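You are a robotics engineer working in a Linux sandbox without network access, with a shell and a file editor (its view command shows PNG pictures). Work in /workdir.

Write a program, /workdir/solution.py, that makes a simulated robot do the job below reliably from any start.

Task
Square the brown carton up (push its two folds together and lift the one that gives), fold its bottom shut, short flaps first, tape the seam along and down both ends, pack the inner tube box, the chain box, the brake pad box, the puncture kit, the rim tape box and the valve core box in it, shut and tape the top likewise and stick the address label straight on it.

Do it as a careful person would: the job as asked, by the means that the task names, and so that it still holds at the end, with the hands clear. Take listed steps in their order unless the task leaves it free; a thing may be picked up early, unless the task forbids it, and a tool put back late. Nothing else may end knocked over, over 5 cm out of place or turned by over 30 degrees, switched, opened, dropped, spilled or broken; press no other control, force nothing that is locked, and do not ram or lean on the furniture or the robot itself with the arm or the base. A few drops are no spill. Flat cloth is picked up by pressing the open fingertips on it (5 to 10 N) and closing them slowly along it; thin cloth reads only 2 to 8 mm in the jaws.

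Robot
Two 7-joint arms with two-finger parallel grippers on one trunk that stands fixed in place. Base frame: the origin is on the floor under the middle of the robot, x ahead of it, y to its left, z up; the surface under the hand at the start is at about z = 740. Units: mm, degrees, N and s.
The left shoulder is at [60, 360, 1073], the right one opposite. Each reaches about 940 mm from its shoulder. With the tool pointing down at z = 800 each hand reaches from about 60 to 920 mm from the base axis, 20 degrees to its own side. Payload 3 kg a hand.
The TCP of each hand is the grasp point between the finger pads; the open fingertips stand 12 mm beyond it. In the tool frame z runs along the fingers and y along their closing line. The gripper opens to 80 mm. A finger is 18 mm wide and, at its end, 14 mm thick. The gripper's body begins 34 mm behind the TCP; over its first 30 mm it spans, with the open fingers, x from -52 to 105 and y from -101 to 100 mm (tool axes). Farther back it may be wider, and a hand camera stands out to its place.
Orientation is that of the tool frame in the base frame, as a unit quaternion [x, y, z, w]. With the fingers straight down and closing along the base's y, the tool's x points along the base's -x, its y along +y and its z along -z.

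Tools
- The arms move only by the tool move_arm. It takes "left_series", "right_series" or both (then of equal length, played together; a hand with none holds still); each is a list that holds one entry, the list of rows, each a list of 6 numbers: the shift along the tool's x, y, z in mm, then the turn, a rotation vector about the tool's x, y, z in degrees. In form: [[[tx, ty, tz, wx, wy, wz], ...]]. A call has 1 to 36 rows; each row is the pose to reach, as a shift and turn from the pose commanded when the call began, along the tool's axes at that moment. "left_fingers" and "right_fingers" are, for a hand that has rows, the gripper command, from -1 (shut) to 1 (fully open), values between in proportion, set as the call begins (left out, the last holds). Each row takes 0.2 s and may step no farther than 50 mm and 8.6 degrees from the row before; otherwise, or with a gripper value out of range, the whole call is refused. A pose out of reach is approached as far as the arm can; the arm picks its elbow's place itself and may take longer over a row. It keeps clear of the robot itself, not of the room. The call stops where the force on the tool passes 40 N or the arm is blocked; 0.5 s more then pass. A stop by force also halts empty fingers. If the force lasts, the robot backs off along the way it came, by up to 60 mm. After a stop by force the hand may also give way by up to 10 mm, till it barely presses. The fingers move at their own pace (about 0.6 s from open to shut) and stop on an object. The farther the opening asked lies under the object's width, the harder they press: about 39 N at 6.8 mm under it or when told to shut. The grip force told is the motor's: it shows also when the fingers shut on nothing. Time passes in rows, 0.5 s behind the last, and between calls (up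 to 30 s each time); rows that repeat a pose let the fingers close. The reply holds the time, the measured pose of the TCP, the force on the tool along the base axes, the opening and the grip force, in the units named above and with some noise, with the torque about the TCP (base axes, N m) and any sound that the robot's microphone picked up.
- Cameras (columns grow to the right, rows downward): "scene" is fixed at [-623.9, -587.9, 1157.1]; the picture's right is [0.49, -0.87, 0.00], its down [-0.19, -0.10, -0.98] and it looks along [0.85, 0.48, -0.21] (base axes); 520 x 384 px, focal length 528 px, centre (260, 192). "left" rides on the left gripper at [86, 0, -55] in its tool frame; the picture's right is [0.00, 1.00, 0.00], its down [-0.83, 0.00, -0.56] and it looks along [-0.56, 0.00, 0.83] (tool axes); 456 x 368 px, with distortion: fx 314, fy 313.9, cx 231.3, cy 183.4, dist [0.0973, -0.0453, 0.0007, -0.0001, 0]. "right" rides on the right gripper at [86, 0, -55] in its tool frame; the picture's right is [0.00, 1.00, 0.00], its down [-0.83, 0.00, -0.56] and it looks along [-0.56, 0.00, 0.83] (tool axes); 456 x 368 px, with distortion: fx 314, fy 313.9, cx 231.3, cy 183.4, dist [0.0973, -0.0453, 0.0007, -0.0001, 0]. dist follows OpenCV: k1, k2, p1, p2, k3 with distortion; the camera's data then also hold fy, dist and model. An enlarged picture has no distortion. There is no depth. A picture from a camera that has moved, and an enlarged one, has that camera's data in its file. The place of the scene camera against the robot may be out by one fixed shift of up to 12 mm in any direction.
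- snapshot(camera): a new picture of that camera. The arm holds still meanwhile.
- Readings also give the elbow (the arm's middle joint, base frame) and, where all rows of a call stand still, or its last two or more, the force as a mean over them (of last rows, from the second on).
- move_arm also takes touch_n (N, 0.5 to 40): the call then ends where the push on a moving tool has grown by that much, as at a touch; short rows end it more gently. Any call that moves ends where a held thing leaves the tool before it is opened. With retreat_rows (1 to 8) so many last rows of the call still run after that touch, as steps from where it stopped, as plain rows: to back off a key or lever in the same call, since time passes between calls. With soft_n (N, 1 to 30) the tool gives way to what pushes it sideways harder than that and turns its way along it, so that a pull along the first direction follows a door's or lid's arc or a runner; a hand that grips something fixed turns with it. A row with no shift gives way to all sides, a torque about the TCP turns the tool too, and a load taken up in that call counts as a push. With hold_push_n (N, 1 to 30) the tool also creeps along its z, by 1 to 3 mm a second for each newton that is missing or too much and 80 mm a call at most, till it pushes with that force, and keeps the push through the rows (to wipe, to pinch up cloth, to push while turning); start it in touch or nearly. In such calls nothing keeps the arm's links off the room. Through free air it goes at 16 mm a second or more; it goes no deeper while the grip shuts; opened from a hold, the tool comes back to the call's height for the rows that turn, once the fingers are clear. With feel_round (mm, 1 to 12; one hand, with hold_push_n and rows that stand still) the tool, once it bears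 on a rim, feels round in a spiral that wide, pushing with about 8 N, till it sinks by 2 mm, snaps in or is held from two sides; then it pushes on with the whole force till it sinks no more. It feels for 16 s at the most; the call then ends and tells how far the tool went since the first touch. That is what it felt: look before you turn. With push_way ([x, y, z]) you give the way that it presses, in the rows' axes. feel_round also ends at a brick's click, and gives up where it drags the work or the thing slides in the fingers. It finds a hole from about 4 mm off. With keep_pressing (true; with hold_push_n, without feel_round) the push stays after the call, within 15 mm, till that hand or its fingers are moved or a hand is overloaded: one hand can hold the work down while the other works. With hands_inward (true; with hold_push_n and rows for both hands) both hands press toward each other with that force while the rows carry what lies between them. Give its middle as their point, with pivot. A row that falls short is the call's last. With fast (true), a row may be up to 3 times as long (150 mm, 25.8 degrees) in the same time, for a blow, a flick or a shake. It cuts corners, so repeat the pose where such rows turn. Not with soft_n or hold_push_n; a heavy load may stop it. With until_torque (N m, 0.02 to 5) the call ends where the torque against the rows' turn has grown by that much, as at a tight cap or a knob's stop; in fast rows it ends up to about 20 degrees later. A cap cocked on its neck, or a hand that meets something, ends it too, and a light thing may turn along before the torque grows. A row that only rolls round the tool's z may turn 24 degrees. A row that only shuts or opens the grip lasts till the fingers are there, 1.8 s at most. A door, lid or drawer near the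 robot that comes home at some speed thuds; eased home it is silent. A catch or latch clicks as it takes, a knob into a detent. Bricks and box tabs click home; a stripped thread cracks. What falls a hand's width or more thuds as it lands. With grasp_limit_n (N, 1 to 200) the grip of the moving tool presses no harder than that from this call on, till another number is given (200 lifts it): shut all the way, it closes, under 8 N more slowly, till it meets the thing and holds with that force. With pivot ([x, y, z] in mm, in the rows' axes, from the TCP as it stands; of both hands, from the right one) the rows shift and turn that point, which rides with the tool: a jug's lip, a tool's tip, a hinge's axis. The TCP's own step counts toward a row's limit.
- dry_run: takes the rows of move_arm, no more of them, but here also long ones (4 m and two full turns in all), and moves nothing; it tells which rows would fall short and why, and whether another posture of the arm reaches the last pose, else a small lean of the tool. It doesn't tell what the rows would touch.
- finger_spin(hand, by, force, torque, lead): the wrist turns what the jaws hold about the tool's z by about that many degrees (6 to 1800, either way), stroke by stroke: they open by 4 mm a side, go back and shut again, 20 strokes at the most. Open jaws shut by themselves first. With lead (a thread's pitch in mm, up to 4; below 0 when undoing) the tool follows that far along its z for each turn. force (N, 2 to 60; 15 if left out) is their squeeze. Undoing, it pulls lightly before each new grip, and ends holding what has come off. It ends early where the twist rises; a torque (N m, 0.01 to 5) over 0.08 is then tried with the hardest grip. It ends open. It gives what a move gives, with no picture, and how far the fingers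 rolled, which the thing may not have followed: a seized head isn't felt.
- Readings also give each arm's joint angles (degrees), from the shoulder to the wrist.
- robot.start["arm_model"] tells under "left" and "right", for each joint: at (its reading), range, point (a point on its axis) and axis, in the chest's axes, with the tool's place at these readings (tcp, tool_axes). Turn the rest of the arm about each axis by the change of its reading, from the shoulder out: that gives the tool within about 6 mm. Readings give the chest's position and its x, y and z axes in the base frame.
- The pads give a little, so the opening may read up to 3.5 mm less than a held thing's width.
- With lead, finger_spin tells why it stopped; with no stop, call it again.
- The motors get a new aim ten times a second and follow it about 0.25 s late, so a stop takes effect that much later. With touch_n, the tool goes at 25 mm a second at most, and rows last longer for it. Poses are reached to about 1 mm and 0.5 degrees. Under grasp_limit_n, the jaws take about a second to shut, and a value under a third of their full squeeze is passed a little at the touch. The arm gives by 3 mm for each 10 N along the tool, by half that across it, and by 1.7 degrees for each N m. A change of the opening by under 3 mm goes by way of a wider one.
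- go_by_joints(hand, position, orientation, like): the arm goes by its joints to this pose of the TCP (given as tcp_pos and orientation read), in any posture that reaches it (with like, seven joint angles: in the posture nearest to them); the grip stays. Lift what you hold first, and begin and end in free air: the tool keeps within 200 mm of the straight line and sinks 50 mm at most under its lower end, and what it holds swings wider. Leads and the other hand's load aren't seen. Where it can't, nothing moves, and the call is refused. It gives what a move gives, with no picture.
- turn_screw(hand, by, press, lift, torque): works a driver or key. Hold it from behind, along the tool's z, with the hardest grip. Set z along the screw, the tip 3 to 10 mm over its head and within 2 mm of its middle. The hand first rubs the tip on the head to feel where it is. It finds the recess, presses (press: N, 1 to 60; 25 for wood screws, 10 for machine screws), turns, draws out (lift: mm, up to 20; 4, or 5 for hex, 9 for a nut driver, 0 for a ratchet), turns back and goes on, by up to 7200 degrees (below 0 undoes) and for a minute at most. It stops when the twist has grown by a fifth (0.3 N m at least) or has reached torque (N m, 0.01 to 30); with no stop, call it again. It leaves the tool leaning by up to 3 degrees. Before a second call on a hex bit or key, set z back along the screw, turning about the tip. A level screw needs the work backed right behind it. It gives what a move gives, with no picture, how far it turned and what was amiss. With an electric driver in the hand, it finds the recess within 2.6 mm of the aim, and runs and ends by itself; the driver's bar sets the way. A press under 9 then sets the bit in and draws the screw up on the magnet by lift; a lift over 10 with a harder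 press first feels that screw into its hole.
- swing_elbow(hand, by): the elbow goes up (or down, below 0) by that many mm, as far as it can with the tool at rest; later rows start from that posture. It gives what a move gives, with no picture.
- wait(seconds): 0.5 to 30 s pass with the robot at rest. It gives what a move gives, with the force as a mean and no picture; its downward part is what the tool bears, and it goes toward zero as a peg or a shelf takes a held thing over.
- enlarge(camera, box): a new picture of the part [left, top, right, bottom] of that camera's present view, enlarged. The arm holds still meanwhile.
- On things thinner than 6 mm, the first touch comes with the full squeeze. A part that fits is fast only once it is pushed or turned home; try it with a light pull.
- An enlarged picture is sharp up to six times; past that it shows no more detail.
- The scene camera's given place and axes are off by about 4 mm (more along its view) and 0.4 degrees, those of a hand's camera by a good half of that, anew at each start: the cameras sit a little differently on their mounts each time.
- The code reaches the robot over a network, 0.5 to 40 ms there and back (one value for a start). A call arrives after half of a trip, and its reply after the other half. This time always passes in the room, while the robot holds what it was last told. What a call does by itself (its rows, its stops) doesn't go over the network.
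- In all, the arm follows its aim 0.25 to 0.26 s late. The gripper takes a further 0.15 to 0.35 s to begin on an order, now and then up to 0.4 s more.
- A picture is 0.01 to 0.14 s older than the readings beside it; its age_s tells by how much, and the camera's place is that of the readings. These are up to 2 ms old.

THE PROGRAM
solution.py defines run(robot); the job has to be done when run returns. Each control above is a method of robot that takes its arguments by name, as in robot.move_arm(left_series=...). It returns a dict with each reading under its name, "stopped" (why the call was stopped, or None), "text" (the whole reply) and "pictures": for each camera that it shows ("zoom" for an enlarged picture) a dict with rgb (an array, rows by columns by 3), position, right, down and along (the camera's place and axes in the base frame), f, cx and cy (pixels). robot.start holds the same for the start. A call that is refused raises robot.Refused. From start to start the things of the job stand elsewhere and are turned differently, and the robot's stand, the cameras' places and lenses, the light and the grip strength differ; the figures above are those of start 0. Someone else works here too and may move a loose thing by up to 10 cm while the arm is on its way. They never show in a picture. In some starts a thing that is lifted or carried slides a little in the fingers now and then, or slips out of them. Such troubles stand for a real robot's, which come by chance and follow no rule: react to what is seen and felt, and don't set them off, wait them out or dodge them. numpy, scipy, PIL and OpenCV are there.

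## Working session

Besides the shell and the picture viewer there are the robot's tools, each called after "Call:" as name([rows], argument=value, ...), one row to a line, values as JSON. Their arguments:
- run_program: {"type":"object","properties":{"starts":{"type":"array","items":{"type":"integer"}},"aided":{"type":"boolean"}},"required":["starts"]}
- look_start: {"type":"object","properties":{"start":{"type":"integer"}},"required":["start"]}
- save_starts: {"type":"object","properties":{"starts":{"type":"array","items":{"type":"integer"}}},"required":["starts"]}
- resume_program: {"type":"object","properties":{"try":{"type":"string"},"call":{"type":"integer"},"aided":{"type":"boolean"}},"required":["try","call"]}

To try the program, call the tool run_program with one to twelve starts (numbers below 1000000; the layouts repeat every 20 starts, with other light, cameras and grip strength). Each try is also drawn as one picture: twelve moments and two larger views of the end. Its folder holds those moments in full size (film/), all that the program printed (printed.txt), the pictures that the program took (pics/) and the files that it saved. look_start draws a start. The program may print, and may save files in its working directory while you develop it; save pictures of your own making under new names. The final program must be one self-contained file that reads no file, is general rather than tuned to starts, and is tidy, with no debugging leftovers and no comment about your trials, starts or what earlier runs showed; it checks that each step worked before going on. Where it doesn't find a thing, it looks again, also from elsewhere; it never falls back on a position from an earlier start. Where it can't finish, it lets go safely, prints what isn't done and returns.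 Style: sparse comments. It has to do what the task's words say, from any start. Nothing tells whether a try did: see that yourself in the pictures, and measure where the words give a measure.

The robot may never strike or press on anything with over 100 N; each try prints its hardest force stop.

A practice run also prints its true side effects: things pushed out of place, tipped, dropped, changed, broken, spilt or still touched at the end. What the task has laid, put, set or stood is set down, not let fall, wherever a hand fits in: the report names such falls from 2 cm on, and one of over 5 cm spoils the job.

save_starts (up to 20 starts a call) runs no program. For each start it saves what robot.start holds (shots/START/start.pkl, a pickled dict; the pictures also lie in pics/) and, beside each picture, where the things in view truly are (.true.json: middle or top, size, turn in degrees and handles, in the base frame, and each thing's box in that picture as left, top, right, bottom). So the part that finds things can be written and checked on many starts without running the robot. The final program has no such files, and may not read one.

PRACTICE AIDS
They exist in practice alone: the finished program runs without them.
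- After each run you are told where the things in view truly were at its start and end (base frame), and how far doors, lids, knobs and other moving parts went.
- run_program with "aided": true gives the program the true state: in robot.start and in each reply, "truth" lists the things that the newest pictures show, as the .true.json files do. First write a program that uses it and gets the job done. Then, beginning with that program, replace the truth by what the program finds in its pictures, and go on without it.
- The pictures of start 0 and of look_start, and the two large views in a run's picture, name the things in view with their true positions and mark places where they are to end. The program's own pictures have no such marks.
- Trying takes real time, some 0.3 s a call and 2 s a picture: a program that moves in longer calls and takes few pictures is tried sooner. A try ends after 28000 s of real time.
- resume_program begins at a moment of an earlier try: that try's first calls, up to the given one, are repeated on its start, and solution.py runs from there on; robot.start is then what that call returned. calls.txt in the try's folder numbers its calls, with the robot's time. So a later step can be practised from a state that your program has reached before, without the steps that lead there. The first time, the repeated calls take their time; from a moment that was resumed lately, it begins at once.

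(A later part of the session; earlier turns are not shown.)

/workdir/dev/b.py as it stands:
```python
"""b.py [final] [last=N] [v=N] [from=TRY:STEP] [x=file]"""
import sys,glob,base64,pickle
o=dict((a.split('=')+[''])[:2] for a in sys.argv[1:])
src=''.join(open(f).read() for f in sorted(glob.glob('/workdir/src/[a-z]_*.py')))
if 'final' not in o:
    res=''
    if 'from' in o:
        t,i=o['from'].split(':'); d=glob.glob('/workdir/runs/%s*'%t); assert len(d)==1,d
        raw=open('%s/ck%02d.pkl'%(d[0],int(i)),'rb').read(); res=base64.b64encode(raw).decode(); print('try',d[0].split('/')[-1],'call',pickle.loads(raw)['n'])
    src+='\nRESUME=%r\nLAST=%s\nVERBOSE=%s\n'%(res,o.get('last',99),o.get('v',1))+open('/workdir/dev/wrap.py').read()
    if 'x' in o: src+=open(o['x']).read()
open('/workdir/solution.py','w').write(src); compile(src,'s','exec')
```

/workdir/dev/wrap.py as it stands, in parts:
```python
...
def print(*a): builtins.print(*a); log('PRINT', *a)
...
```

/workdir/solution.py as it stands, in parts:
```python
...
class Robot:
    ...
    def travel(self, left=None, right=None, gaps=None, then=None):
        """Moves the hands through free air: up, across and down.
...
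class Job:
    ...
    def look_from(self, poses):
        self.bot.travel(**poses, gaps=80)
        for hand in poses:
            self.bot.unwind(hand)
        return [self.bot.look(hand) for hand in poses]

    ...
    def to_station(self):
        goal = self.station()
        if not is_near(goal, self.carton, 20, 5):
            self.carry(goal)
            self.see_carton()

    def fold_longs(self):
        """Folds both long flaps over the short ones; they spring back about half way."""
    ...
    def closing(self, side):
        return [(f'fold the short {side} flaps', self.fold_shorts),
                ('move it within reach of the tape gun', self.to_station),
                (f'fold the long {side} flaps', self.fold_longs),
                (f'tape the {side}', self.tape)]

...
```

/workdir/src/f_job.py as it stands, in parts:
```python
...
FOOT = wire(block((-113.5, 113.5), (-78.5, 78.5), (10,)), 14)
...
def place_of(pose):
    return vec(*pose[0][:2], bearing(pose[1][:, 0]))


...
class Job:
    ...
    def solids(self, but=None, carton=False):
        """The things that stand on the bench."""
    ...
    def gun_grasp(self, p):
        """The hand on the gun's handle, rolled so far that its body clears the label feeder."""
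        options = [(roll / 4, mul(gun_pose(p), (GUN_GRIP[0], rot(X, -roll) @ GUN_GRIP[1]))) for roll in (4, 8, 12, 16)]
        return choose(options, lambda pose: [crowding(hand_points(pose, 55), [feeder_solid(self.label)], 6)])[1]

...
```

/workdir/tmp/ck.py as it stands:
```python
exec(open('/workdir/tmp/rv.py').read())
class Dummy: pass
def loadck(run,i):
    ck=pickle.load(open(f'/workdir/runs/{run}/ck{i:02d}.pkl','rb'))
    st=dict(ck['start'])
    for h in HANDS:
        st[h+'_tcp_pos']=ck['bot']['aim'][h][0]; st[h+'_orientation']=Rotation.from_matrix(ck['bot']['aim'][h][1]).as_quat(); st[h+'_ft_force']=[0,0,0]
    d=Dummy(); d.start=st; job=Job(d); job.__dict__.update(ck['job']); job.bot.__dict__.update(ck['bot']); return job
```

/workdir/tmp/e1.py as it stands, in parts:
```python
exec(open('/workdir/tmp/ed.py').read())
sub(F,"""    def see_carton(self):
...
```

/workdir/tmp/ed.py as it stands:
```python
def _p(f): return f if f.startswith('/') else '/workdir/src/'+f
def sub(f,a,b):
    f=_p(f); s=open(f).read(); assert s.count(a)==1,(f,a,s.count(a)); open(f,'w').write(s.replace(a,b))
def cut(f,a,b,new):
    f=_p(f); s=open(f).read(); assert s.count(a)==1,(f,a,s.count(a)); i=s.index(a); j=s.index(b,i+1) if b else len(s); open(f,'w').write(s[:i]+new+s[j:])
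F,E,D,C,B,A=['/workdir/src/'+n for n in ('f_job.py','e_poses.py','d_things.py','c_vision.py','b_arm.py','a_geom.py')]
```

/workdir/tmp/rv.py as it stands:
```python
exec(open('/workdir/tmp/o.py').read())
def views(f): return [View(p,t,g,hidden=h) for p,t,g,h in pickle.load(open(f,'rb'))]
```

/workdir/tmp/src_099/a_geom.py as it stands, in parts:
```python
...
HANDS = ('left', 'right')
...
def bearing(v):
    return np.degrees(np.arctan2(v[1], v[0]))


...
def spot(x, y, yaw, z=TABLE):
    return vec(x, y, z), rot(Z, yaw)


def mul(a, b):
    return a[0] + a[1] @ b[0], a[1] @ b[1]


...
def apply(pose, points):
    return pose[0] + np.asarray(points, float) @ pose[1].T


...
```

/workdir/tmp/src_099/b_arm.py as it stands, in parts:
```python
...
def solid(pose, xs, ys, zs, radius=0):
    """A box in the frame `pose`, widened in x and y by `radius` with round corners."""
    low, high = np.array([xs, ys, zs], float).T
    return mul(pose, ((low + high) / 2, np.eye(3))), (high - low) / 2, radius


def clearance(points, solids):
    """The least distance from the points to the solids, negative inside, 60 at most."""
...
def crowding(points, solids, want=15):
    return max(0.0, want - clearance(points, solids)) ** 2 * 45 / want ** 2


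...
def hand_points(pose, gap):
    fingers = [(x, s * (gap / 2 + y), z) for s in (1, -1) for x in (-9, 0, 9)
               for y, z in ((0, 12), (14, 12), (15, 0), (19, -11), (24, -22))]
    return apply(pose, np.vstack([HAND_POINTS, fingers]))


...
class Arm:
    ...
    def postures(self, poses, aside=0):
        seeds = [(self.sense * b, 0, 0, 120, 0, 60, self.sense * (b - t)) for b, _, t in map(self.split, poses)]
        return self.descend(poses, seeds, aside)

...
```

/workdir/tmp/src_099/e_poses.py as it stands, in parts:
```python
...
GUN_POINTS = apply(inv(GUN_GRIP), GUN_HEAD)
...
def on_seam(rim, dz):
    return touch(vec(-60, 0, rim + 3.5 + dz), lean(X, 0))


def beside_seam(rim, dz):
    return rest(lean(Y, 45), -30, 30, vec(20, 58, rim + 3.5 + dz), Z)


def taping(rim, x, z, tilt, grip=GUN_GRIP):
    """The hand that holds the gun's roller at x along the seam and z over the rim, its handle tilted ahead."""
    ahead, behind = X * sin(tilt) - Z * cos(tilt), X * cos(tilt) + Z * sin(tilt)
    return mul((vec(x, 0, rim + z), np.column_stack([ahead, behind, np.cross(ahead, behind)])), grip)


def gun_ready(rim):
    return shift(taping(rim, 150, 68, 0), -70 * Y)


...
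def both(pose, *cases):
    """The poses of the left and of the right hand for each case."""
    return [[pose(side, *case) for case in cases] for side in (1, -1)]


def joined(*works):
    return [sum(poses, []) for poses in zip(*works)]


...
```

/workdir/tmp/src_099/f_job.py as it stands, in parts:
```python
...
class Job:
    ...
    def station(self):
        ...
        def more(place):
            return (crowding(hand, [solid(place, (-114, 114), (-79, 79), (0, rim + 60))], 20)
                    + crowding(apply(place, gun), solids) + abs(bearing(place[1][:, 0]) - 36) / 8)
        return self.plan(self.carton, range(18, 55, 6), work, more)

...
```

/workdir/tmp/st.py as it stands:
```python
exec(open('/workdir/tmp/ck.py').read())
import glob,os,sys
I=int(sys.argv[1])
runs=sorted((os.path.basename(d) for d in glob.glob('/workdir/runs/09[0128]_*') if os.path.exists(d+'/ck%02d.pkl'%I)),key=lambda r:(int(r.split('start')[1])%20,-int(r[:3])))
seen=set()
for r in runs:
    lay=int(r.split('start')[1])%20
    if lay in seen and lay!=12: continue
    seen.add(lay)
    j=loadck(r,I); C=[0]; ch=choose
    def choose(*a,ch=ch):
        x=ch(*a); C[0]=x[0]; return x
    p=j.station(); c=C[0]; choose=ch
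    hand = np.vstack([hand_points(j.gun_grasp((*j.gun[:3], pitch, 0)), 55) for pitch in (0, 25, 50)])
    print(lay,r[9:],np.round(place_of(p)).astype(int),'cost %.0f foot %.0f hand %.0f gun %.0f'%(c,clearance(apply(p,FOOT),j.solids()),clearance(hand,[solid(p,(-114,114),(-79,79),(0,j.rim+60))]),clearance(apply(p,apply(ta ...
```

View /workdir/runs/099_start512/film.png

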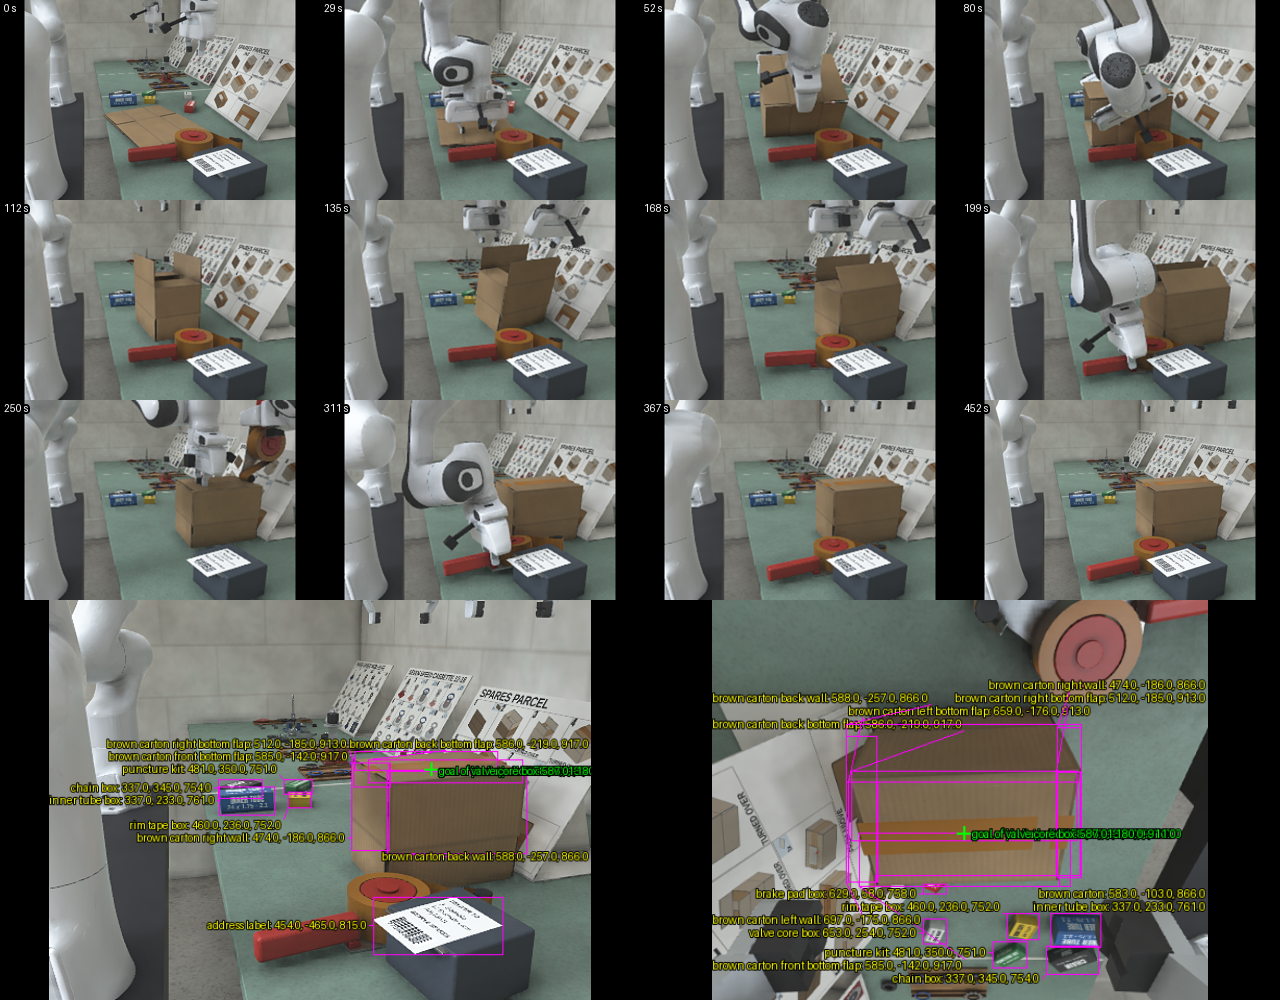

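```bash
cd /workdir && cat runs/099_start512/printed.txt; sed -n 20,154p src/f_job.py; sed -n 950,1010p src/f_job.py
```

```text
fold the long bottom flaps: the left hand fell short of a pose
fold the long bottom flaps: the long flaps do not stay in
tape the bottom: stopped in row 4 (right hand): the arm was blocked (arm near the robot's body); the commanded pose is now the measured one
tape the bottom: the left hand fell short of a pose
tape the bottom: the left hand fell short of a pose
tape the bottom: the left hand fell short of a pose
tape the bottom: the left hand fell short of a pose
tape the bottom: the left hand fell short of a pose
tape the bottom: the left hand fell short of a pose
Stopped, because the left hand fell short of a pose. Not done: tape the bottom; turn it upright; open the top flaps; pack the puncture kit; pack the rim tape box; pack the valve core box; pack the brake pad box; pack the inner tube box; pack the chain box; look at the carton; fold the short top flaps; move it within reach of the tape gun; fold the long top flaps; tape the top; stick the label on; press the label down
def askew(carton, hands):
    return abs(wrap(place_of(carton)[2] + 180 * (hands != HANDS)))


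def box_solid(p):
    return solid(spot(*p[:3]), (-p[3] / 2, p[3] / 2), (-p[4] / 2, p[4] / 2), (0, p[5]))


def feeder_solid(label):
    return solid(spot(*label), (-57, 85), (-60, 60), (0, 75))


def carton_solids(carton, rim, flaps):
    found = [solid(carton, (-114, 114), (-79, 79), (0, rim))]
    for (kind, side), a in zip(FLAPS, flaps):
        hinge, _, along, face = flap_frame(kind, side, rim, a)
        half = 108 if kind == 'long' else 73
        flap = mul(carton, (hinge, np.column_stack([np.cross(along, face), along, face])))
        found.append(solid(flap, (-half, half), (0, 76), (0, 4)))
    return found


class Job:
    """What is known about the bench, and the steps. Each step looks before it acts and may be run again."""

    def __init__(self, robot):
        self.bot = Robot(robot)
        self.flat = self.tube = self.carton = self.gun = self.label = self.leaflet = self.edge = None
        self.rim, self.flaps = RIM_BOTTOM_UP, vec(0, 0, 0, 0)
        self.goods, self.contents, self.fallen, self.stowed = {}, {}, set(), set()
        self.gun_home = self.handle = self.missed = self.slant = self.stuck_at = None
        self.troubled = 0  # how often the present step has failed
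        self.clamped, self.held = False, {}  # held: by hand, the pose and opening with which its load is put back

    # ---- looking

    def scan(self, offset=(0, 0)):
        views = []
        for targets in SURVEY:
            poses = {hand: camera_pose(vec(*np.add(xy, offset), TABLE), -X, 14 + (xy[0] - 440) / 22, 495)
                     for hand, xy in zip(HANDS, targets) if xy}
            views += self.look_from(poses)
        return views

    def look_from(self, poses):
        self.bot.travel(**poses, gaps=80)
        for hand in poses:
            self.bot.unwind(hand)
        return [self.bot.look(hand) for hand in poses]

    def seek(self, what, finder, *sources):
        """What the finder makes of the first set of views in which it finds the thing."""
        for source in sources:
            found = finder(source())
            if found is not None:
                return found
        raise Unseen(f'the {what} is not to be seen')

    def look_around(self, pose, height, turn=0, distance=430):
        """Pictures from both hands, one on each side of something of that height."""
        return self.look_from({hand: camera_pose(up(pose, height / 2)[0], side * heading(90 + turn), 36, distance)
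                               for hand, side in zip(HANDS, (1, -1))})

    def around(self, pose, height):
        return [functools.partial(self.look_around, pose, height, *case) for case in ((0, 430), (-25, 480), (20, 480))]

    def see_flat(self):
        self.flat = spot(*self.seek('flat carton', lambda views: find_flat(views, self.flat[0][:2]),
                                    *self.around((apply(self.flat, FLAT_MIDDLE), None), 0), self.scan))

    def find_carton(self, views):
        """Looks for the carton, leaving out the roll of tape, which has nearly its colour."""
        gun = mul(self.bot.pose('right'), inv(GUN_GRIP)) if 'right' in self.held else gun_pose(self.gun)
        for view in views:
            view.valid *= 1 - view.mask([apply(gun, GUN_HEAD)])
        return find_carton(views, self.rim, place_of(self.carton), self.flaps)

    def see_carton(self):
        p = self.seek('carton', self.find_carton, *self.around(self.carton, self.rim + 40))
        self.carton, self.shear, self.flaps = spot(*p[:3]), p[3], p[4:]

    def find_box(self, name, views, near=None):
        """Looks for a box where it could stand, given the other things on the bench."""
        def is_free(p):
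            return (p[0] > self.edge - 20 and np.linalg.norm(p[:2] - self.flat[0][:2]) < 620
                    and clearance(vec(*p[:2], TABLE + 10)[None], self.solids(name, carton=True)) > 4)
        return find_box(views, name, is_free, near, name in self.fallen)

    def close_in(self, what, hand, place, finder, grasp, height, gap):
        """Hovers over a loose thing until it is seen twice in one place, and returns that."""
        def hover(dz, opening):
            pose = grasp(place)
            over = up(pose, dz)
            while clearance(hand_points(over, opening), self.solids(what, carton=True)) < 0:
                over = up(over, 40)
            self.bot.travel(**{hand: over}, gaps=opening, then={hand: [pose]})
            return [self.bot.look(hand)]
        for looks in range(6):
            before, place = place, self.seek(what, lambda views: finder(views, place),
                                             lambda: hover(height, gap), lambda: hover(300, 80), self.scan)
            if looks and np.linalg.norm(place[:2] - before[:2]) < 3 + 3 * looks:
                return place
        raise Failed(f'the {what} is not seen twice in one place')

    def survey(self):
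        scans = [functools.cache(functools.partial(self.scan, offset)) for offset in ((0, 0), (-70, 90), (60, -70))]
        self.edge = find_edge(scans[0]())
        self.flat = spot(*self.seek('flat carton', find_flat, *scans))
        self.gun = self.seek('tape gun', find_gun, *scans)
        self.label = self.seek('address label', find_label, *scans)
        self.leaflet = find_leaflet(scans[0](), self.flat[0][:2] + (290, -40))
        self.goods = {}
        for name in sorted(GOODS, key=lambda name: (GOODS[name][1] is None, -GOODS[name][0][0])):
            self.goods[name] = self.seek(name, functools.partial(self.find_box, name), *scans)

    # ---- planning

    def solids(self, but=None, carton=False):
        """The things that stand on the bench."""
        gun = gun_pose(self.gun)
        found = [box_solid(p) for name, p in self.goods.items() if name != but]
        found.append(feeder_solid(self.label))
        if but != 'tape gun':
            found += [solid(gun, (-295, -163), (19, 41), (-30, 13)),
                      solid(gun, (-70, 14), (-14, 22), (-30, 28)),
                      solid(gun, (-175, -60), (15, 75), (-30, -26)),
                      solid(gun, (-105, -105), (57, 57), (-30, 28), 52.5)]
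        if self.leaflet is not None:
            found.append(solid(mul(spot(*self.leaflet), (0 * Z, rot(Y, 36))), (0, 200), (-230, 230), (0, 330)))
        if carton and self.carton is None:
            found.append(solid(self.flat, (-127, 127), (-260, 110), (0, 20)))
        elif carton:
            found += carton_solids(self.carton, self.rim, self.flaps)
        return found

        if not self.is_labelled():
            raise Failed('the label is not to be seen on the carton')

    def rub_label(self):
        yaw = place_of(self.carton)[2]
        label = spot(*self.stuck_at[:2], yaw)

        def dab(x, *heights):
            return [mul(label, rest(lean(Y, 0), -19, 19, vec(x, 0, LID + dz), Z)) for dz in heights]
        self.bot.travel(*dab(36, 40), PARKED['right'], gaps=10)
        for x in (36, 0, -36):
            self.bot.move(left=dab(x, 12, 6, 3, 1, -1, -4), step=12, hold=1)
            self.bot.move(left=dab(x, 12), step=8)
        self.see_carton()
        if abs(wrap(self.stuck_at[2] - yaw, 90)) > 8:
            raise Failed('the label is crooked')

    def recover(self, trouble):
        """Notes where a dropped thing has to be looked for, frees the hands and looks at the carton again."""
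        if isinstance(trouble, Dropped):
            hand = 'left' if 'left hand' in str(trouble) else 'right'
            below = self.bot.pose(hand)
            if self.held.pop(hand, None) and hand == 'right':
                self.gun = vec(*mul(below, inv(GUN_GRIP))[0][:2], self.gun[2], 0, 0)
            elif hand == 'left':
                name = next(name for name in GOODS if name in self.goods)
                self.goods[name][:2] = below[0][:2]
                self.fallen.add(name)
        self.let_go()
        if self.carton is not None:
            self.see_carton()
        elif self.tube is not None:
            with contextlib.suppress(Failed):
                self.see_tube()

    def attempt(self, name, step, tries=7):
        trouble = None
        for self.troubled in range(tries):
            try:
                if trouble:
                    self.recover(trouble)
                return step()
            except TROUBLES as new:
                trouble = new
                print(f'{name}: {trouble}')
        with contextlib.suppress(*TROUBLES):
            self.recover(trouble)
        raise Failed(trouble)

    def closing(self, side):
        return [(f'fold the short {side} flaps', self.fold_shorts),
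                ('move it within reach of the tape gun', self.to_station),
                (f'fold the long {side} flaps', self.fold_longs),
                (f'tape the {side}', self.tape)]

    def steps(self):
        return [('find the things', self.survey),
                ('square the carton', self.square),
                ('stand it bottom up', self.stand_up),
                *self.closing('bottom'),
                ('turn it upright', self.turn_over),
```

```bash
cd /workdir && cat > tmp/st2.py <<'E'
exec(open('/workdir/tmp/ck.py').read())
import glob,os,sys
for r in sys.argv[1:]:
    j=loadck(r,4); self=j
    rim=j.rim
    rolling = [taping(rim, *case) for case in ((150, 30, 0), (140, -52, 0), (-127, -60, 56), (-160, 83, 20))]
    work = joined(both(on_end, (-20, rim - 27, 15)), both(on_long, (rim, min(self.flaps[2:]), 0, 30), (rim, 90)),
                      [[on_seam(rim, 0), beside_seam(rim, 0)], [gun_ready(rim), *rolling]])
    hands=[hand_points(self.gun_grasp((*self.gun[:3], pitch, 0)), 55) for pitch in (0, 25, 50)]
    gun = apply(taping(rim, 145, -52, 0), GUN_POINTS); solids=j.solids()
    print(r,'gun',np.round(j.gun),'edge',j.edge,{k:np.round(v[:3]) for k,v in j.goods.items()},np.round(j.leaflet), np.round(place_of(j.carton)))
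    P=[p for p in itertools.product(range(400,640,11),range(-132,140,11),range(0,37,6))]
    P=[(p,clearance(apply(spot(*p),FOOT),solids)) for p in P]
    P=[(p,f) for p,f in P if f>17]
    points = np.vstack([hand_points(pose, 80) for poses in work for pose in poses])
    st=[self.bot.arm[hand].postures([mul(spot(*p), pose) for p,_ in P for pose in poses])[1].reshape(len(P),-1).max(1) for hand,poses in zip(HANDS,work)]
    out=[]
    for (p,f),a,b in zip(P,*st):
        if a+b>30: continue
        pl=spot(*p)
        h=[clearance(x,[solid(pl,(-114,114),(-79,79),(0,rim+60))]) for x in hands]
        g=clearance(apply(pl,gun),solids); w=clearance(apply(pl,points),solids)
        cr=lambda c,want:max(0,want-c)**2*45/want**2
        out.append((cr(f,28)+a+b+cr(min(h),20)+cr(g,15)+cr(w,15)+abs(p[2]-36)/8,p,f,a,b,h,g,w))
    out.sort(key=lambda t:t[0])
    for c,p,f,a,b,h,g,w in out[:22]: print('%.0f'%c,p,'foot %.0f strain %.0f %.0f'%(f,a,b),'hand',np.round(h),'gun %.0f work %.0f'%(g,w))
E
python3 tmp/st2.py 098_start472; ls runs | grep -E "start(12|32|52|72|92|112|312|332|352|372|412|432|452|472)$"; grep -n "^FOOT" src/*.py
```

```text
098_start472 gun [ 574. -341.   -1.    0.    0.] edge 248.0 {'inner tube box': array([337., 232.,  -1.]), 'brake pad box': array([600.,  79.,  59.]), 'puncture kit': array([481., 348.,  45.]), 'rim tape box': array([461., 234., 166.]), 'chain box': array([337., 344.,  37.]), 'valve core box': array([654., 253.,  70.])} [698. -58.  -1.] [467. -87.  97.]
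15 (422, 99, 6) foot 21 strain 0 8 hand [60. 60. 60.] gun 60 work 60
18 (411, 99, 6) foot 19 strain 0 10 hand [60. 60. 60.] gun 60 work 60
20 (422, 88, 6) foot 25 strain 0 15 hand [60. 60. 60.] gun 60 work 60
22 (411, 88, 6) foot 30 strain 0 18 hand [60. 60. 60.] gun 60 work 60
23 (400, 99, 6) foot 18 strain 1 13 hand [60. 60. 60.] gun 60 work 60
26 (400, 88, 6) foot 29 strain 1 21 hand [60. 60. 60.] gun 60 work 60
29 (422, 77, 6) foot 25 strain 0 24 hand [60. 60. 60.] gun 60 work 60
30 (433, 11, 36) foot 18 strain 12 13 hand [60. 60. 60.] gun 60 work 60
32 (466, -44, 30) foot 21 strain 7 22 hand [28. 31. 60.] gun 60 work 60
32 (433, 55, 0) foot 17 strain 0 21 hand [60. 60. 60.] gun 60 work 60
32 (411, 77, 6) foot 36 strain 0 29 hand [60. 60. 60.] gun 60 work 60
35 (554, -77, 12) foot 18 strain 7 18 hand [37. 20. 27.] gun 36 work 25
35 (543, -77, 12) foot 21 strain 0 29 hand [28. 22. 29.] gun 45 work 34
45 (543, -88, 18) foot 23 strain 0 7 hand [28.  2.  8.] gun 49 work 39
57 (532, -88, 18) foot 20 strain 0 14 hand [18.  2. 12.] gun 58 work 48
70 (521, -88, 18) foot 17 strain 0 24 hand [ 7.  2. 15.] gun 60 work 56
99 (543, -99, 18) foot 22 strain 0 7 hand [25. -8. -2.] gun 49 work 38
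103 (521, -99, 18) foot 27 strain 0 23 hand [ 4. -6.  4.] gun 60 work 56
103 (499, -88, 24) foot 18 strain 2 20 hand [-5. -6. 15.] gun 60 work 60
105 (532, -99, 18) foot 24 strain 0 13 hand [15. -8.  1.] gun 58 work 47
138 (510, -99, 24) foot 20 strain 2 18 hand [  0. -12.   0.] gun 60 work 60
148 (499, -99, 24) foot 25 strain 2 26 hand [-10. -12.   5.] gun 60 work 60
052_start12
067_start32
070_start52
073_start52
080_start72
083_start112
091_start352
092_start412
093_start452
094_start452
095_start412
098_start472
src/f_job.py:7:FOOT = wire(block((-113.5, 113.5), (-78.5, 78.5), (10,)), 14)
```

```bash
cd /workdir && cp tmp/src_099/f_job.py src/f_job.py && python3 - <<'E'
exec(open('/workdir/tmp/ed.py').read())
sub(F,"""                    + crowding(apply(place, gun), solids) + abs(bearing(place[1][:, 0]) - 36) / 8)
""","""                    + crowding(apply(place, gun), solids) + 4 * crowding(apply(place, FOOT), solids, 18)
                    + abs(bearing(place[1][:, 0]) - 36) / 8)
""")
E
python3 dev/b.py last=7; python3 tmp/st.py 4 > tmp/b4.txt; diff tmp/a4.txt tmp/b4.txt; grep -n "class Short" -B12 -A12 src/*.py; grep -n "def travel" -A75 src/b_arm.py; grep -n "def postures" -A45 src/b_arm.py; grep -n "def is_taped" -A25 src/f_job.py; grep -n "def tape(" -A40 src/f_job.py
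```

```text
13,15c13,15
< 12 472 [556 -66  18] cost 30 foot 8 hand 23 gun 39
< 12 412 [556 -66  18] cost 28 foot 9 hand 20 gun 38
< 12 352 [556 -66  18] cost 26 foot 10 hand 20 gun 39
---
> 12 472 [468 -44  30] cost 33 foot 19 hand 29 gun 60
> 12 412 [468 -44  30] cost 31 foot 21 hand 26 gun 60
> 12 352 [468 -44  30] cost 33 foot 18 hand 26 gun 60
src/a_geom.py-8-from scipy.spatial.transform import Rotation
src/a_geom.py-9-
src/a_geom.py-10-TABLE = 740.0
src/a_geom.py-11-HANDS = ('left', 'right')
src/a_geom.py-12-X, Y, Z = np.eye(3)
src/a_geom.py-13-WRIST = -207 * Z
src/a_geom.py-14-
src/a_geom.py-15-
src/a_geom.py-16-class Failed(Exception):
src/a_geom.py-17-    """A step did not work; the text says what went wrong."""
src/a_geom.py-18-
src/a_geom.py-19-
src/a_geom.py:20:class Short(Failed):
src/a_geom.py-21-    """An arm does not reach a pose."""
src/a_geom.py-22-
src/a_geom.py-23-
src/a_geom.py-24-class Unseen(Failed):
src/a_geom.py-25-    """A thing does not show in any picture."""
src/a_geom.py-26-
src/a_geom.py-27-
src/a_geom.py-28-class Dropped(Failed):
src/a_geom.py-29-    """A thing has slipped out of the fingers."""
src/a_geom.py-30-
src/a_geom.py-31-
src/a_geom.py-32-TROUBLES = Failed, ValueError, IndexError, cv2.error  # the last three: a picture that can't be made sense of
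285:    def travel(self, left=None, right=None, gaps=None, then=None):
286-        """Moves the hands through free air: up, across and down.
287-
288-        then: by hand, poses that have to be reached afterwards."""
289-        goals = {hand: goal for hand, goal in zip(HANDS, (left, right)) if goal is not None}
290-        for hand in goals:
291-            self.settle(hand)
292-        if any(np.hypot(*(goal[0] - self.aim[hand][0])[:2]) > 25 or angle(self.aim[hand][1].T @ goal[1]) > 10
293-               for hand, goal in goals.items()):
294-            ways = self.routes(goals)
295-            try:
296-                self.move(**ways, gaps=gaps, step=48, turn=8.4)
297-            except Short:
298-                for hand, way in ways.items():
299-                    self.go(hand, up(way[-2], 60), self.arm[hand].solve(way[-1:])[0][0])
300-                self.move(**{hand: way[-1] for hand, way in ways.items()}, gaps=gaps)
301-            gaps = None
302-        for hand, poses in (then or {}).items():
303-            self.prepare(hand, [goals[hand], *poses])
304-        if gaps is not None or any(np.linalg.norm(goal[0] - self.aim[hand][0]) > 0.5 for hand, goal in goals.items()):
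305-            self.move(**goals, gaps=gaps)
306-
307-    def look(self, hand):
308-        picture = self.robot.snapshot(camera=hand)['pictures'][hand]
309-        other = HANDS[hand == 'left']
310-        tool, gap = self.pose(other), self.gap(other)
311-        fingers = block((-12, 12), (-gap / 2 - 20, gap / 2 + 20), (-34, 14))
312-        hidden = [apply(tool, part * 1.1) for part in (*HAND_PARTS, fingers)]
313-        return View(picture, self.pose(hand), self.gap(hand), hidden)
314-
125:    def postures(self, poses, aside=0):
126-        seeds = [(self.sense * b, 0, 0, 120, 0, 60, self.sense * (b - t)) for b, _, t in map(self.split, poses)]
127-        return self.descend(poses, seeds, aside)
128-
129-    def solve(self, poses):
130-        """Joint angles and strain for each pose, with the elbow up where that will do and else swung aside."""
131-        q, strain = self.postures(poses)
132-        for aside in (-110, 110):
133-            hard = np.flatnonzero(strain > 8)
134-            if len(hard):
135-                other, more = self.descend([poses[i] for i in hard], q[hard], aside)
136-                better = more + 8 < strain[hard]
137-                q[hard[better]], strain[hard[better]] = other[better], more[better] + 8
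138-        return q, strain
139-
140-    def follow(self, q, poses):
141-        """The worst strain on the way through the poses, for each of the postures q at the first one."""
142-        worst = np.zeros(len(q))
143-        for a, b in zip(poses, poses[1:]):
144-            for pose in rows_between(a, b, 40, 7):
145-                before, (q, strain) = q, self.descend([pose] * len(q), q, steps=4, bend=10)
146-                # A shoulder that has to swing round fast pulls the hand off its path.
147-                worst = np.maximum(worst, strain + np.maximum(np.abs(q - before)[:, 0] - 9, 0) ** 2 / 2)
148-        return worst
149-
150-    def strain(self, poses):
151-        return self.solve(poses)[1]
152-
153-
154-class Robot:
155-    """Moves the hands along poses in the base frame and takes pictures."""
156-
157-    def __init__(self, robot):
158-        self.robot, self.reply = robot, robot.start
159-        self.arm = {h: Arm(robot.start, h) for h in HANDS}
160-        self.aim = {h: self.pose(h) for h in HANDS}
161-        self.above = TABLE + 130
162-        self.stuck = set()
163-
164-    def pose(self, hand):
165-        return vec(*self.reply[hand + '_tcp_pos']), Rotation.from_quat(self.reply[hand + '_orientation']).as_matrix()
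166-
167-    def force(self, hand):
168-        return vec(*self.reply[hand + '_ft_force'])
169-
170-    def gap(self, hand):
736:    def is_taped(self):
737-        views = self.look_around(self.carton, self.rim, place_of(self.carton)[2] - 78, 400)
738-        return tape_contrast(views, self.carton, self.rim) > 0.1
739-
740-    def turn_over(self):
741-        """Turns the carton upright, and sets it down where the goods can be reached beside its open flaps."""
742-        rim, stay = RIM_UPRIGHT, (0 * Z, np.eye(3))
743-        if self.rim == rim:
744-            return
745-
746-        def turning(k, press=-15):
747-            carton, tilt = flipping(stay, stay, k)
748-            carton = up(carton, {0: END_GRIP - 190, 1: -11 - END_GRIP}.get(k, 0))
749-            return carried(both(on_end, (press, END_GRIP, tilt)), carton)
750-        work = joined(both(on_end, (-20, self.rim - 27, 15)), turning(0), turning(0.5))
751-        self.carry(self.plan(self.carton, range(78, 103, 12), work))
752-        self.see_carton()
753-        work = joined(turning(1), both(in_flap, ('long', 0, 20), ('long', 115), ('short', 0, 20), ('short', 120)),
754-                      both(on_short, (rim, SPLAYED, 0, 20), (rim, 135)),
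755-                      [[box_release(name, size) for name, (size, _) in GOODS.items()][::2], []])
756-        grasps = [self.grasps(name, p) for name, p in self.goods.items()]
757-
758-        def in_the_way(place):
759-            solids = carton_solids(place, rim, [SPLAYED - 6] * 4)
760-            return sum(choose(options, lambda option: [crowding(option[1], solids, 25)])[0] for options in grasps) / 2
761-        goal = self.plan(self.carton, range(66, 103, 12), work, in_the_way)
715:    def tape(self):
716-        """Tapes the seam; a strip that turns out incomplete gets another one over it."""
717-        if min(self.flaps[2:]) < 33:
718-            self.fold_longs()
719-        if min(self.flaps[2:]) < SHUT or not self.is_taped():
720-            if self.troubled:
721-                self.stand_by()
722-                self.see_gun()
723-                self.to_station()
724-            self.take_gun()
725-            self.lay_tape()
726-            self.flaps[:] = 90
727-            self.put_gun_back()
728-            if not self.is_taped():
729-                raise Failed('the tape does not run along the seam and down both ends')
730-        self.see_carton()
731-        if min(self.flaps[2:]) < SHUT:
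732-            raise Failed('the tape does not hold the flaps shut')
733-        with contextlib.suppress(Failed):
734-            self.attempt('put the tape gun back', self.put_gun_back, 3)
735-
736-    def is_taped(self):
737-        views = self.look_around(self.carton, self.rim, place_of(self.carton)[2] - 78, 400)
738-        return tape_contrast(views, self.carton, self.rim) > 0.1
739-
740-    def turn_over(self):
741-        """Turns the carton upright, and sets it down where the goods can be reached beside its open flaps."""
742-        rim, stay = RIM_UPRIGHT, (0 * Z, np.eye(3))
743-        if self.rim == rim:
744-            return
745-
746-        def turning(k, press=-15):
747-            carton, tilt = flipping(stay, stay, k)
748-            carton = up(carton, {0: END_GRIP - 190, 1: -11 - END_GRIP}.get(k, 0))
749-            return carried(both(on_end, (press, END_GRIP, tilt)), carton)
750-        work = joined(both(on_end, (-20, self.rim - 27, 15)), turning(0), turning(0.5))
751-        self.carry(self.plan(self.carton, range(78, 103, 12), work))
752-        self.see_carton()
753-        work = joined(turning(1), both(in_flap, ('long', 0, 20), ('long', 115), ('short', 0, 20), ('short', 120)),
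754-                      both(on_short, (rim, SPLAYED, 0, 20), (rim, 135)),
755-                      [[box_release(name, size) for name, (size, _) in GOODS.items()][::2], []])
```

```bash
cd /workdir && sed -n 170,284p src/b_arm.py; grep -n "def tape_contrast" -A30 src/*.py
```

```text
    def gap(self, hand):
        return self.reply[hand + '_finger_gap']

    def joints(self, hand):
        return self.reply[hand + '_joint angles']

    def heard(self, sound):
        return any(sound in line for line in self.reply['text'].splitlines() if line.startswith('heard'))

    def command(self, control, **arguments):
        try:
            self.reply = control(**arguments)
        except self.robot.Refused as refusal:
            raise Short(str(refusal)) from None

    def series(self, hand, poses):
        local = [mul(inv(self.aim[hand]), pose) for pose in poses]
        return [[np.r_[p, Rotation.from_matrix(R).as_rotvec(degrees=True)].tolist() for p, R in local]]

    def settle(self, hand):
        """Takes the hand's aim from where it stands, allowing for how the arm gives under load."""
        (p, R), force = self.pose(hand), self.force(hand)
        self.aim[hand] = p - R @ (R.T @ force * (0.15, 0.15, 0.3)) * (np.linalg.norm(force) > 2), R

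    def move(self, left=None, right=None, gaps=None, step=40, turn=7.5, hold=0, **options):
        """Moves the hands together through a pose or a list of poses.

        gaps: the opening of both moving hands, or a dict by hand."""
        ways = {h: w if isinstance(w, list) else [w] for h, w in zip(HANDS, (left, right)) if w is not None}
        if not isinstance(gaps, dict):
            gaps = {} if gaps is None else dict.fromkeys(ways, gaps)
        ways = {h: [self.aim[h]] + ways.get(h, [self.aim[h]]) for h in {**ways, **gaps}}
        rows = {h: [] for h in ways}
        for i in range(max(map(len, ways.values())) - 1):
            legs = {h: (w[min(i, len(w) - 1)], w[min(i + 1, len(w) - 1)]) for h, w in ways.items()}
            n = max(paces(a, b, step, turn) for a, b in legs.values()) or int(i == 0)
            for h, (a, b) in legs.items():
                rows[h] += [between(a, b, (k + 1) / n) for k in range(n)]
        rows = {h: r + r[-1:] * hold for h, r in rows.items()}
        while any(rows.values()):
            half_turns = [k for h, r in rows.items() for k, (_, R) in enumerate(r) if angle(self.aim[h][1].T @ R) > 170]
            n = min([36, *half_turns])
            fingers = {h + '_fingers': float(np.clip(gap / 40 - 1, -1, 1)) for h, gap in gaps.items()}
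            series = {h + '_series': self.series(h, r[:n]) for h, r in rows.items()}
            self.command(self.robot.move_arm, **series, **fingers, **options)
            for h, r in rows.items():
                self.aim[h], rows[h] = r[:n][-1], r[n:]
            short = [h for h in rows if np.linalg.norm(self.pose(h)[0] - self.aim[h][0]) > 14
                     or angle(self.pose(h)[1].T @ self.aim[h][1]) > 6]
            if self.reply['stopped'] or short:
                for h in HANDS if self.reply['stopped'] else short:
                    self.settle(h)
                if not self.reply['stopped']:
                    self.stuck.update(short)
                    raise Short(f'the {short[0]} hand fell short of a pose')
                if 'touch_n' in options and 'left the tool' not in self.reply['stopped']:
                    return
                self.check()

    def check(self):
        if self.reply['stopped']:
            raise (Dropped if 'left the tool' in self.reply['stopped'] else Failed)(self.reply['stopped'])

    def go(self, hand, pose, seed=None):
        """Goes to a pose by the joints, into the posture that the arm's model picks or the one nearest to a seed."""
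        q = (self.arm[hand].solve([pose]) if seed is None else self.arm[hand].descend([pose], [seed]))[0][0]
        self.command(self.robot.go_by_joints, hand=hand, position=pose[0].tolist(), like=q.tolist(),
                     orientation=Rotation.from_matrix(pose[1]).as_quat().tolist())
        self.settle(hand)
        self.stuck.discard(hand)
        self.check()

    def unwind(self, hand):
        """Undoes the twist that an upper arm gathers over many moves."""
        if abs(self.joints(hand)[2]) > 20:
            with contextlib.suppress(Short):
                self.go(hand, self.aim[hand])

    def lifted(self, pose, more=0):
        return up(pose, max(0, self.above + more - hand_points(pose, 80)[:, 2].min()))

    def prepare(self, hand, poses):
        """Swings the elbow beforehand, in free air, if the poses would bring the arm near its limits."""
        arm, over = self.arm[hand], self.lifted(self.aim[hand], 30)
        asides = vec(0, -50, 50, -100, 100, -160, 160)
        present = arm.follow([self.joints(hand)], [self.aim[hand], *poses])[0] + 50 * (hand in self.stuck)
        if present > 5:
            q = arm.postures([over] * len(asides), asides)[0]
            costs = arm.follow(q, [over, *poses]) + np.abs(asides) / 50 + 3
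            if costs.min() < present:
                with contextlib.suppress(Short):
                    self.move(**{hand: over})
                    self.go(hand, over, q[costs.argmin()])

    def routes(self, goals):
        """By hand, poses on the way to its goal that keep every part of it over the level `above`."""
        ways = {}
        for hand, goal in goals.items():
            ends = [np.r_[pose[0], tilt, twist] for pose in (self.aim[hand], goal)
                    for _, tilt, twist in [self.arm[hand].split(pose)]]
            ways[hand] = [self.lifted((v[:3], Rotation.from_rotvec(v[3:6]).as_matrix() @ rot(Z, v[6]) @ DOWN))
                          for v in np.linspace(*ends, 4)]
        if len(ways) == 2 and max(angle(way[0][1].T @ way[-1][1]) for way in ways.values()) > 20:
            # The hands turn only while they are well apart.
            apart = [(apply(a, -70 * Z) - apply(b, -70 * Z)) * (1, 1, 0) for a, b in zip(*ways.values())]
            push = [unit(d) * max(0, 320 - np.linalg.norm(d)) / 2 for d in apart]
            ways = {hand: [way[0], *(shift(pose, side * d) for pose, d in zip(way, push)), way[-1]]
                    for (hand, way), side in zip(ways.items(), (1, -1))}
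        for k in range(1, len(ways[hand]) - 1):
            least, most = np.array([self.arm[hand].leeway(way[k]) for hand, way in ways.items()]).T
            ahead = max(least.max(), min(0, most.min()))
            for way in ways.values():
                way[k] = shift(way[k], ahead * X)
        return ways

src/d_things.py:235:def tape_contrast(views, carton, rim):
src/d_things.py-236-    """How much more orange than the card the middle is, at the worst place on the seam and the two ends."""
src/d_things.py-237-    def contrast(view, xs, zs):
src/d_things.py-238-        parts = [view.values(view.red - view.blue, apply(carton, block(xs, ys, zs)))
src/d_things.py-239-                 for ys in ((7, 10), (-7, -10), (-50, -42, 42, 50))]
src/d_things.py-240-        plus, minus, card = (np.median(part) if len(part) else np.inf for part in parts)
src/d_things.py-241-        return min(plus, minus) - card if max(plus, minus) < np.inf else 0
src/d_things.py-242-    tops = [max(contrast(view, (x - 4, x, x + 4), (rim + 3.5,)) for view in views) for x in range(-90, 91, 30)]
src/d_things.py-243-    ends = [contrast(view, (side * 113.5,), rim - vec(25, 28, 31)) for view, side in zip(views, (1, -1))]
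src/d_things.py-244-    return min(tops + ends)
```

```bash
cd /workdir && python3 - <<'E'
exec(open('/workdir/tmp/ed.py').read())
sub(F,"""    def look_from(self, poses):
        self.bot.travel(**poses, gaps=80)
""","""    def look_from(self, poses):
        \"\"\"Pictures from these poses, or from as near to them as the hands get.\"\"\"
        with contextlib.suppress(Short):
            self.bot.travel(**poses, gaps=80)
""")
sub(F,"""    def closing(self, side):
        return [(f'fold the short {side} flaps', self.fold_shorts),
                ('move it within reach of the tape gun', self.to_station),
                (f'fold the long {side} flaps', self.fold_longs),
""","""    def closing(self, side):
        def fold_at_station():
            self.to_station()
            self.fold_longs()
        return [(f'fold the short {side} flaps', self.fold_shorts),
                (f'fold the long {side} flaps', fold_at_station),
""")
E
python3 dev/b.py final; awk 'length>120' solution.py | wc -l; diff solution.py tmp/final_099.py; python3 -c "import ast;ast.parse(open('solution.py').read())"
```

```text
0
1222,1224c1222
<         """Pictures from these poses, or from as near to them as the hands get."""
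<         with contextlib.suppress(Short):
<             self.bot.travel(**poses, gaps=80)
---
>         self.bot.travel(**poses, gaps=80)
1398,1399c1396
<                     + crowding(apply(place, gun), solids) + 4 * crowding(apply(place, FOOT), solids, 18)
<                     + abs(bearing(place[1][:, 0]) - 36) / 8)
---
>                     + crowding(apply(place, gun), solids) + abs(bearing(place[1][:, 0]) - 36) / 8)
2159,2161d2155
<         def fold_at_station():
<             self.to_station()
<             self.fold_longs()
2163c2157,2158
<                 (f'fold the long {side} flaps', fold_at_station),
---
>                 ('move it within reach of the tape gun', self.to_station),
>                 (f'fold the long {side} flaps', self.fold_longs),
```

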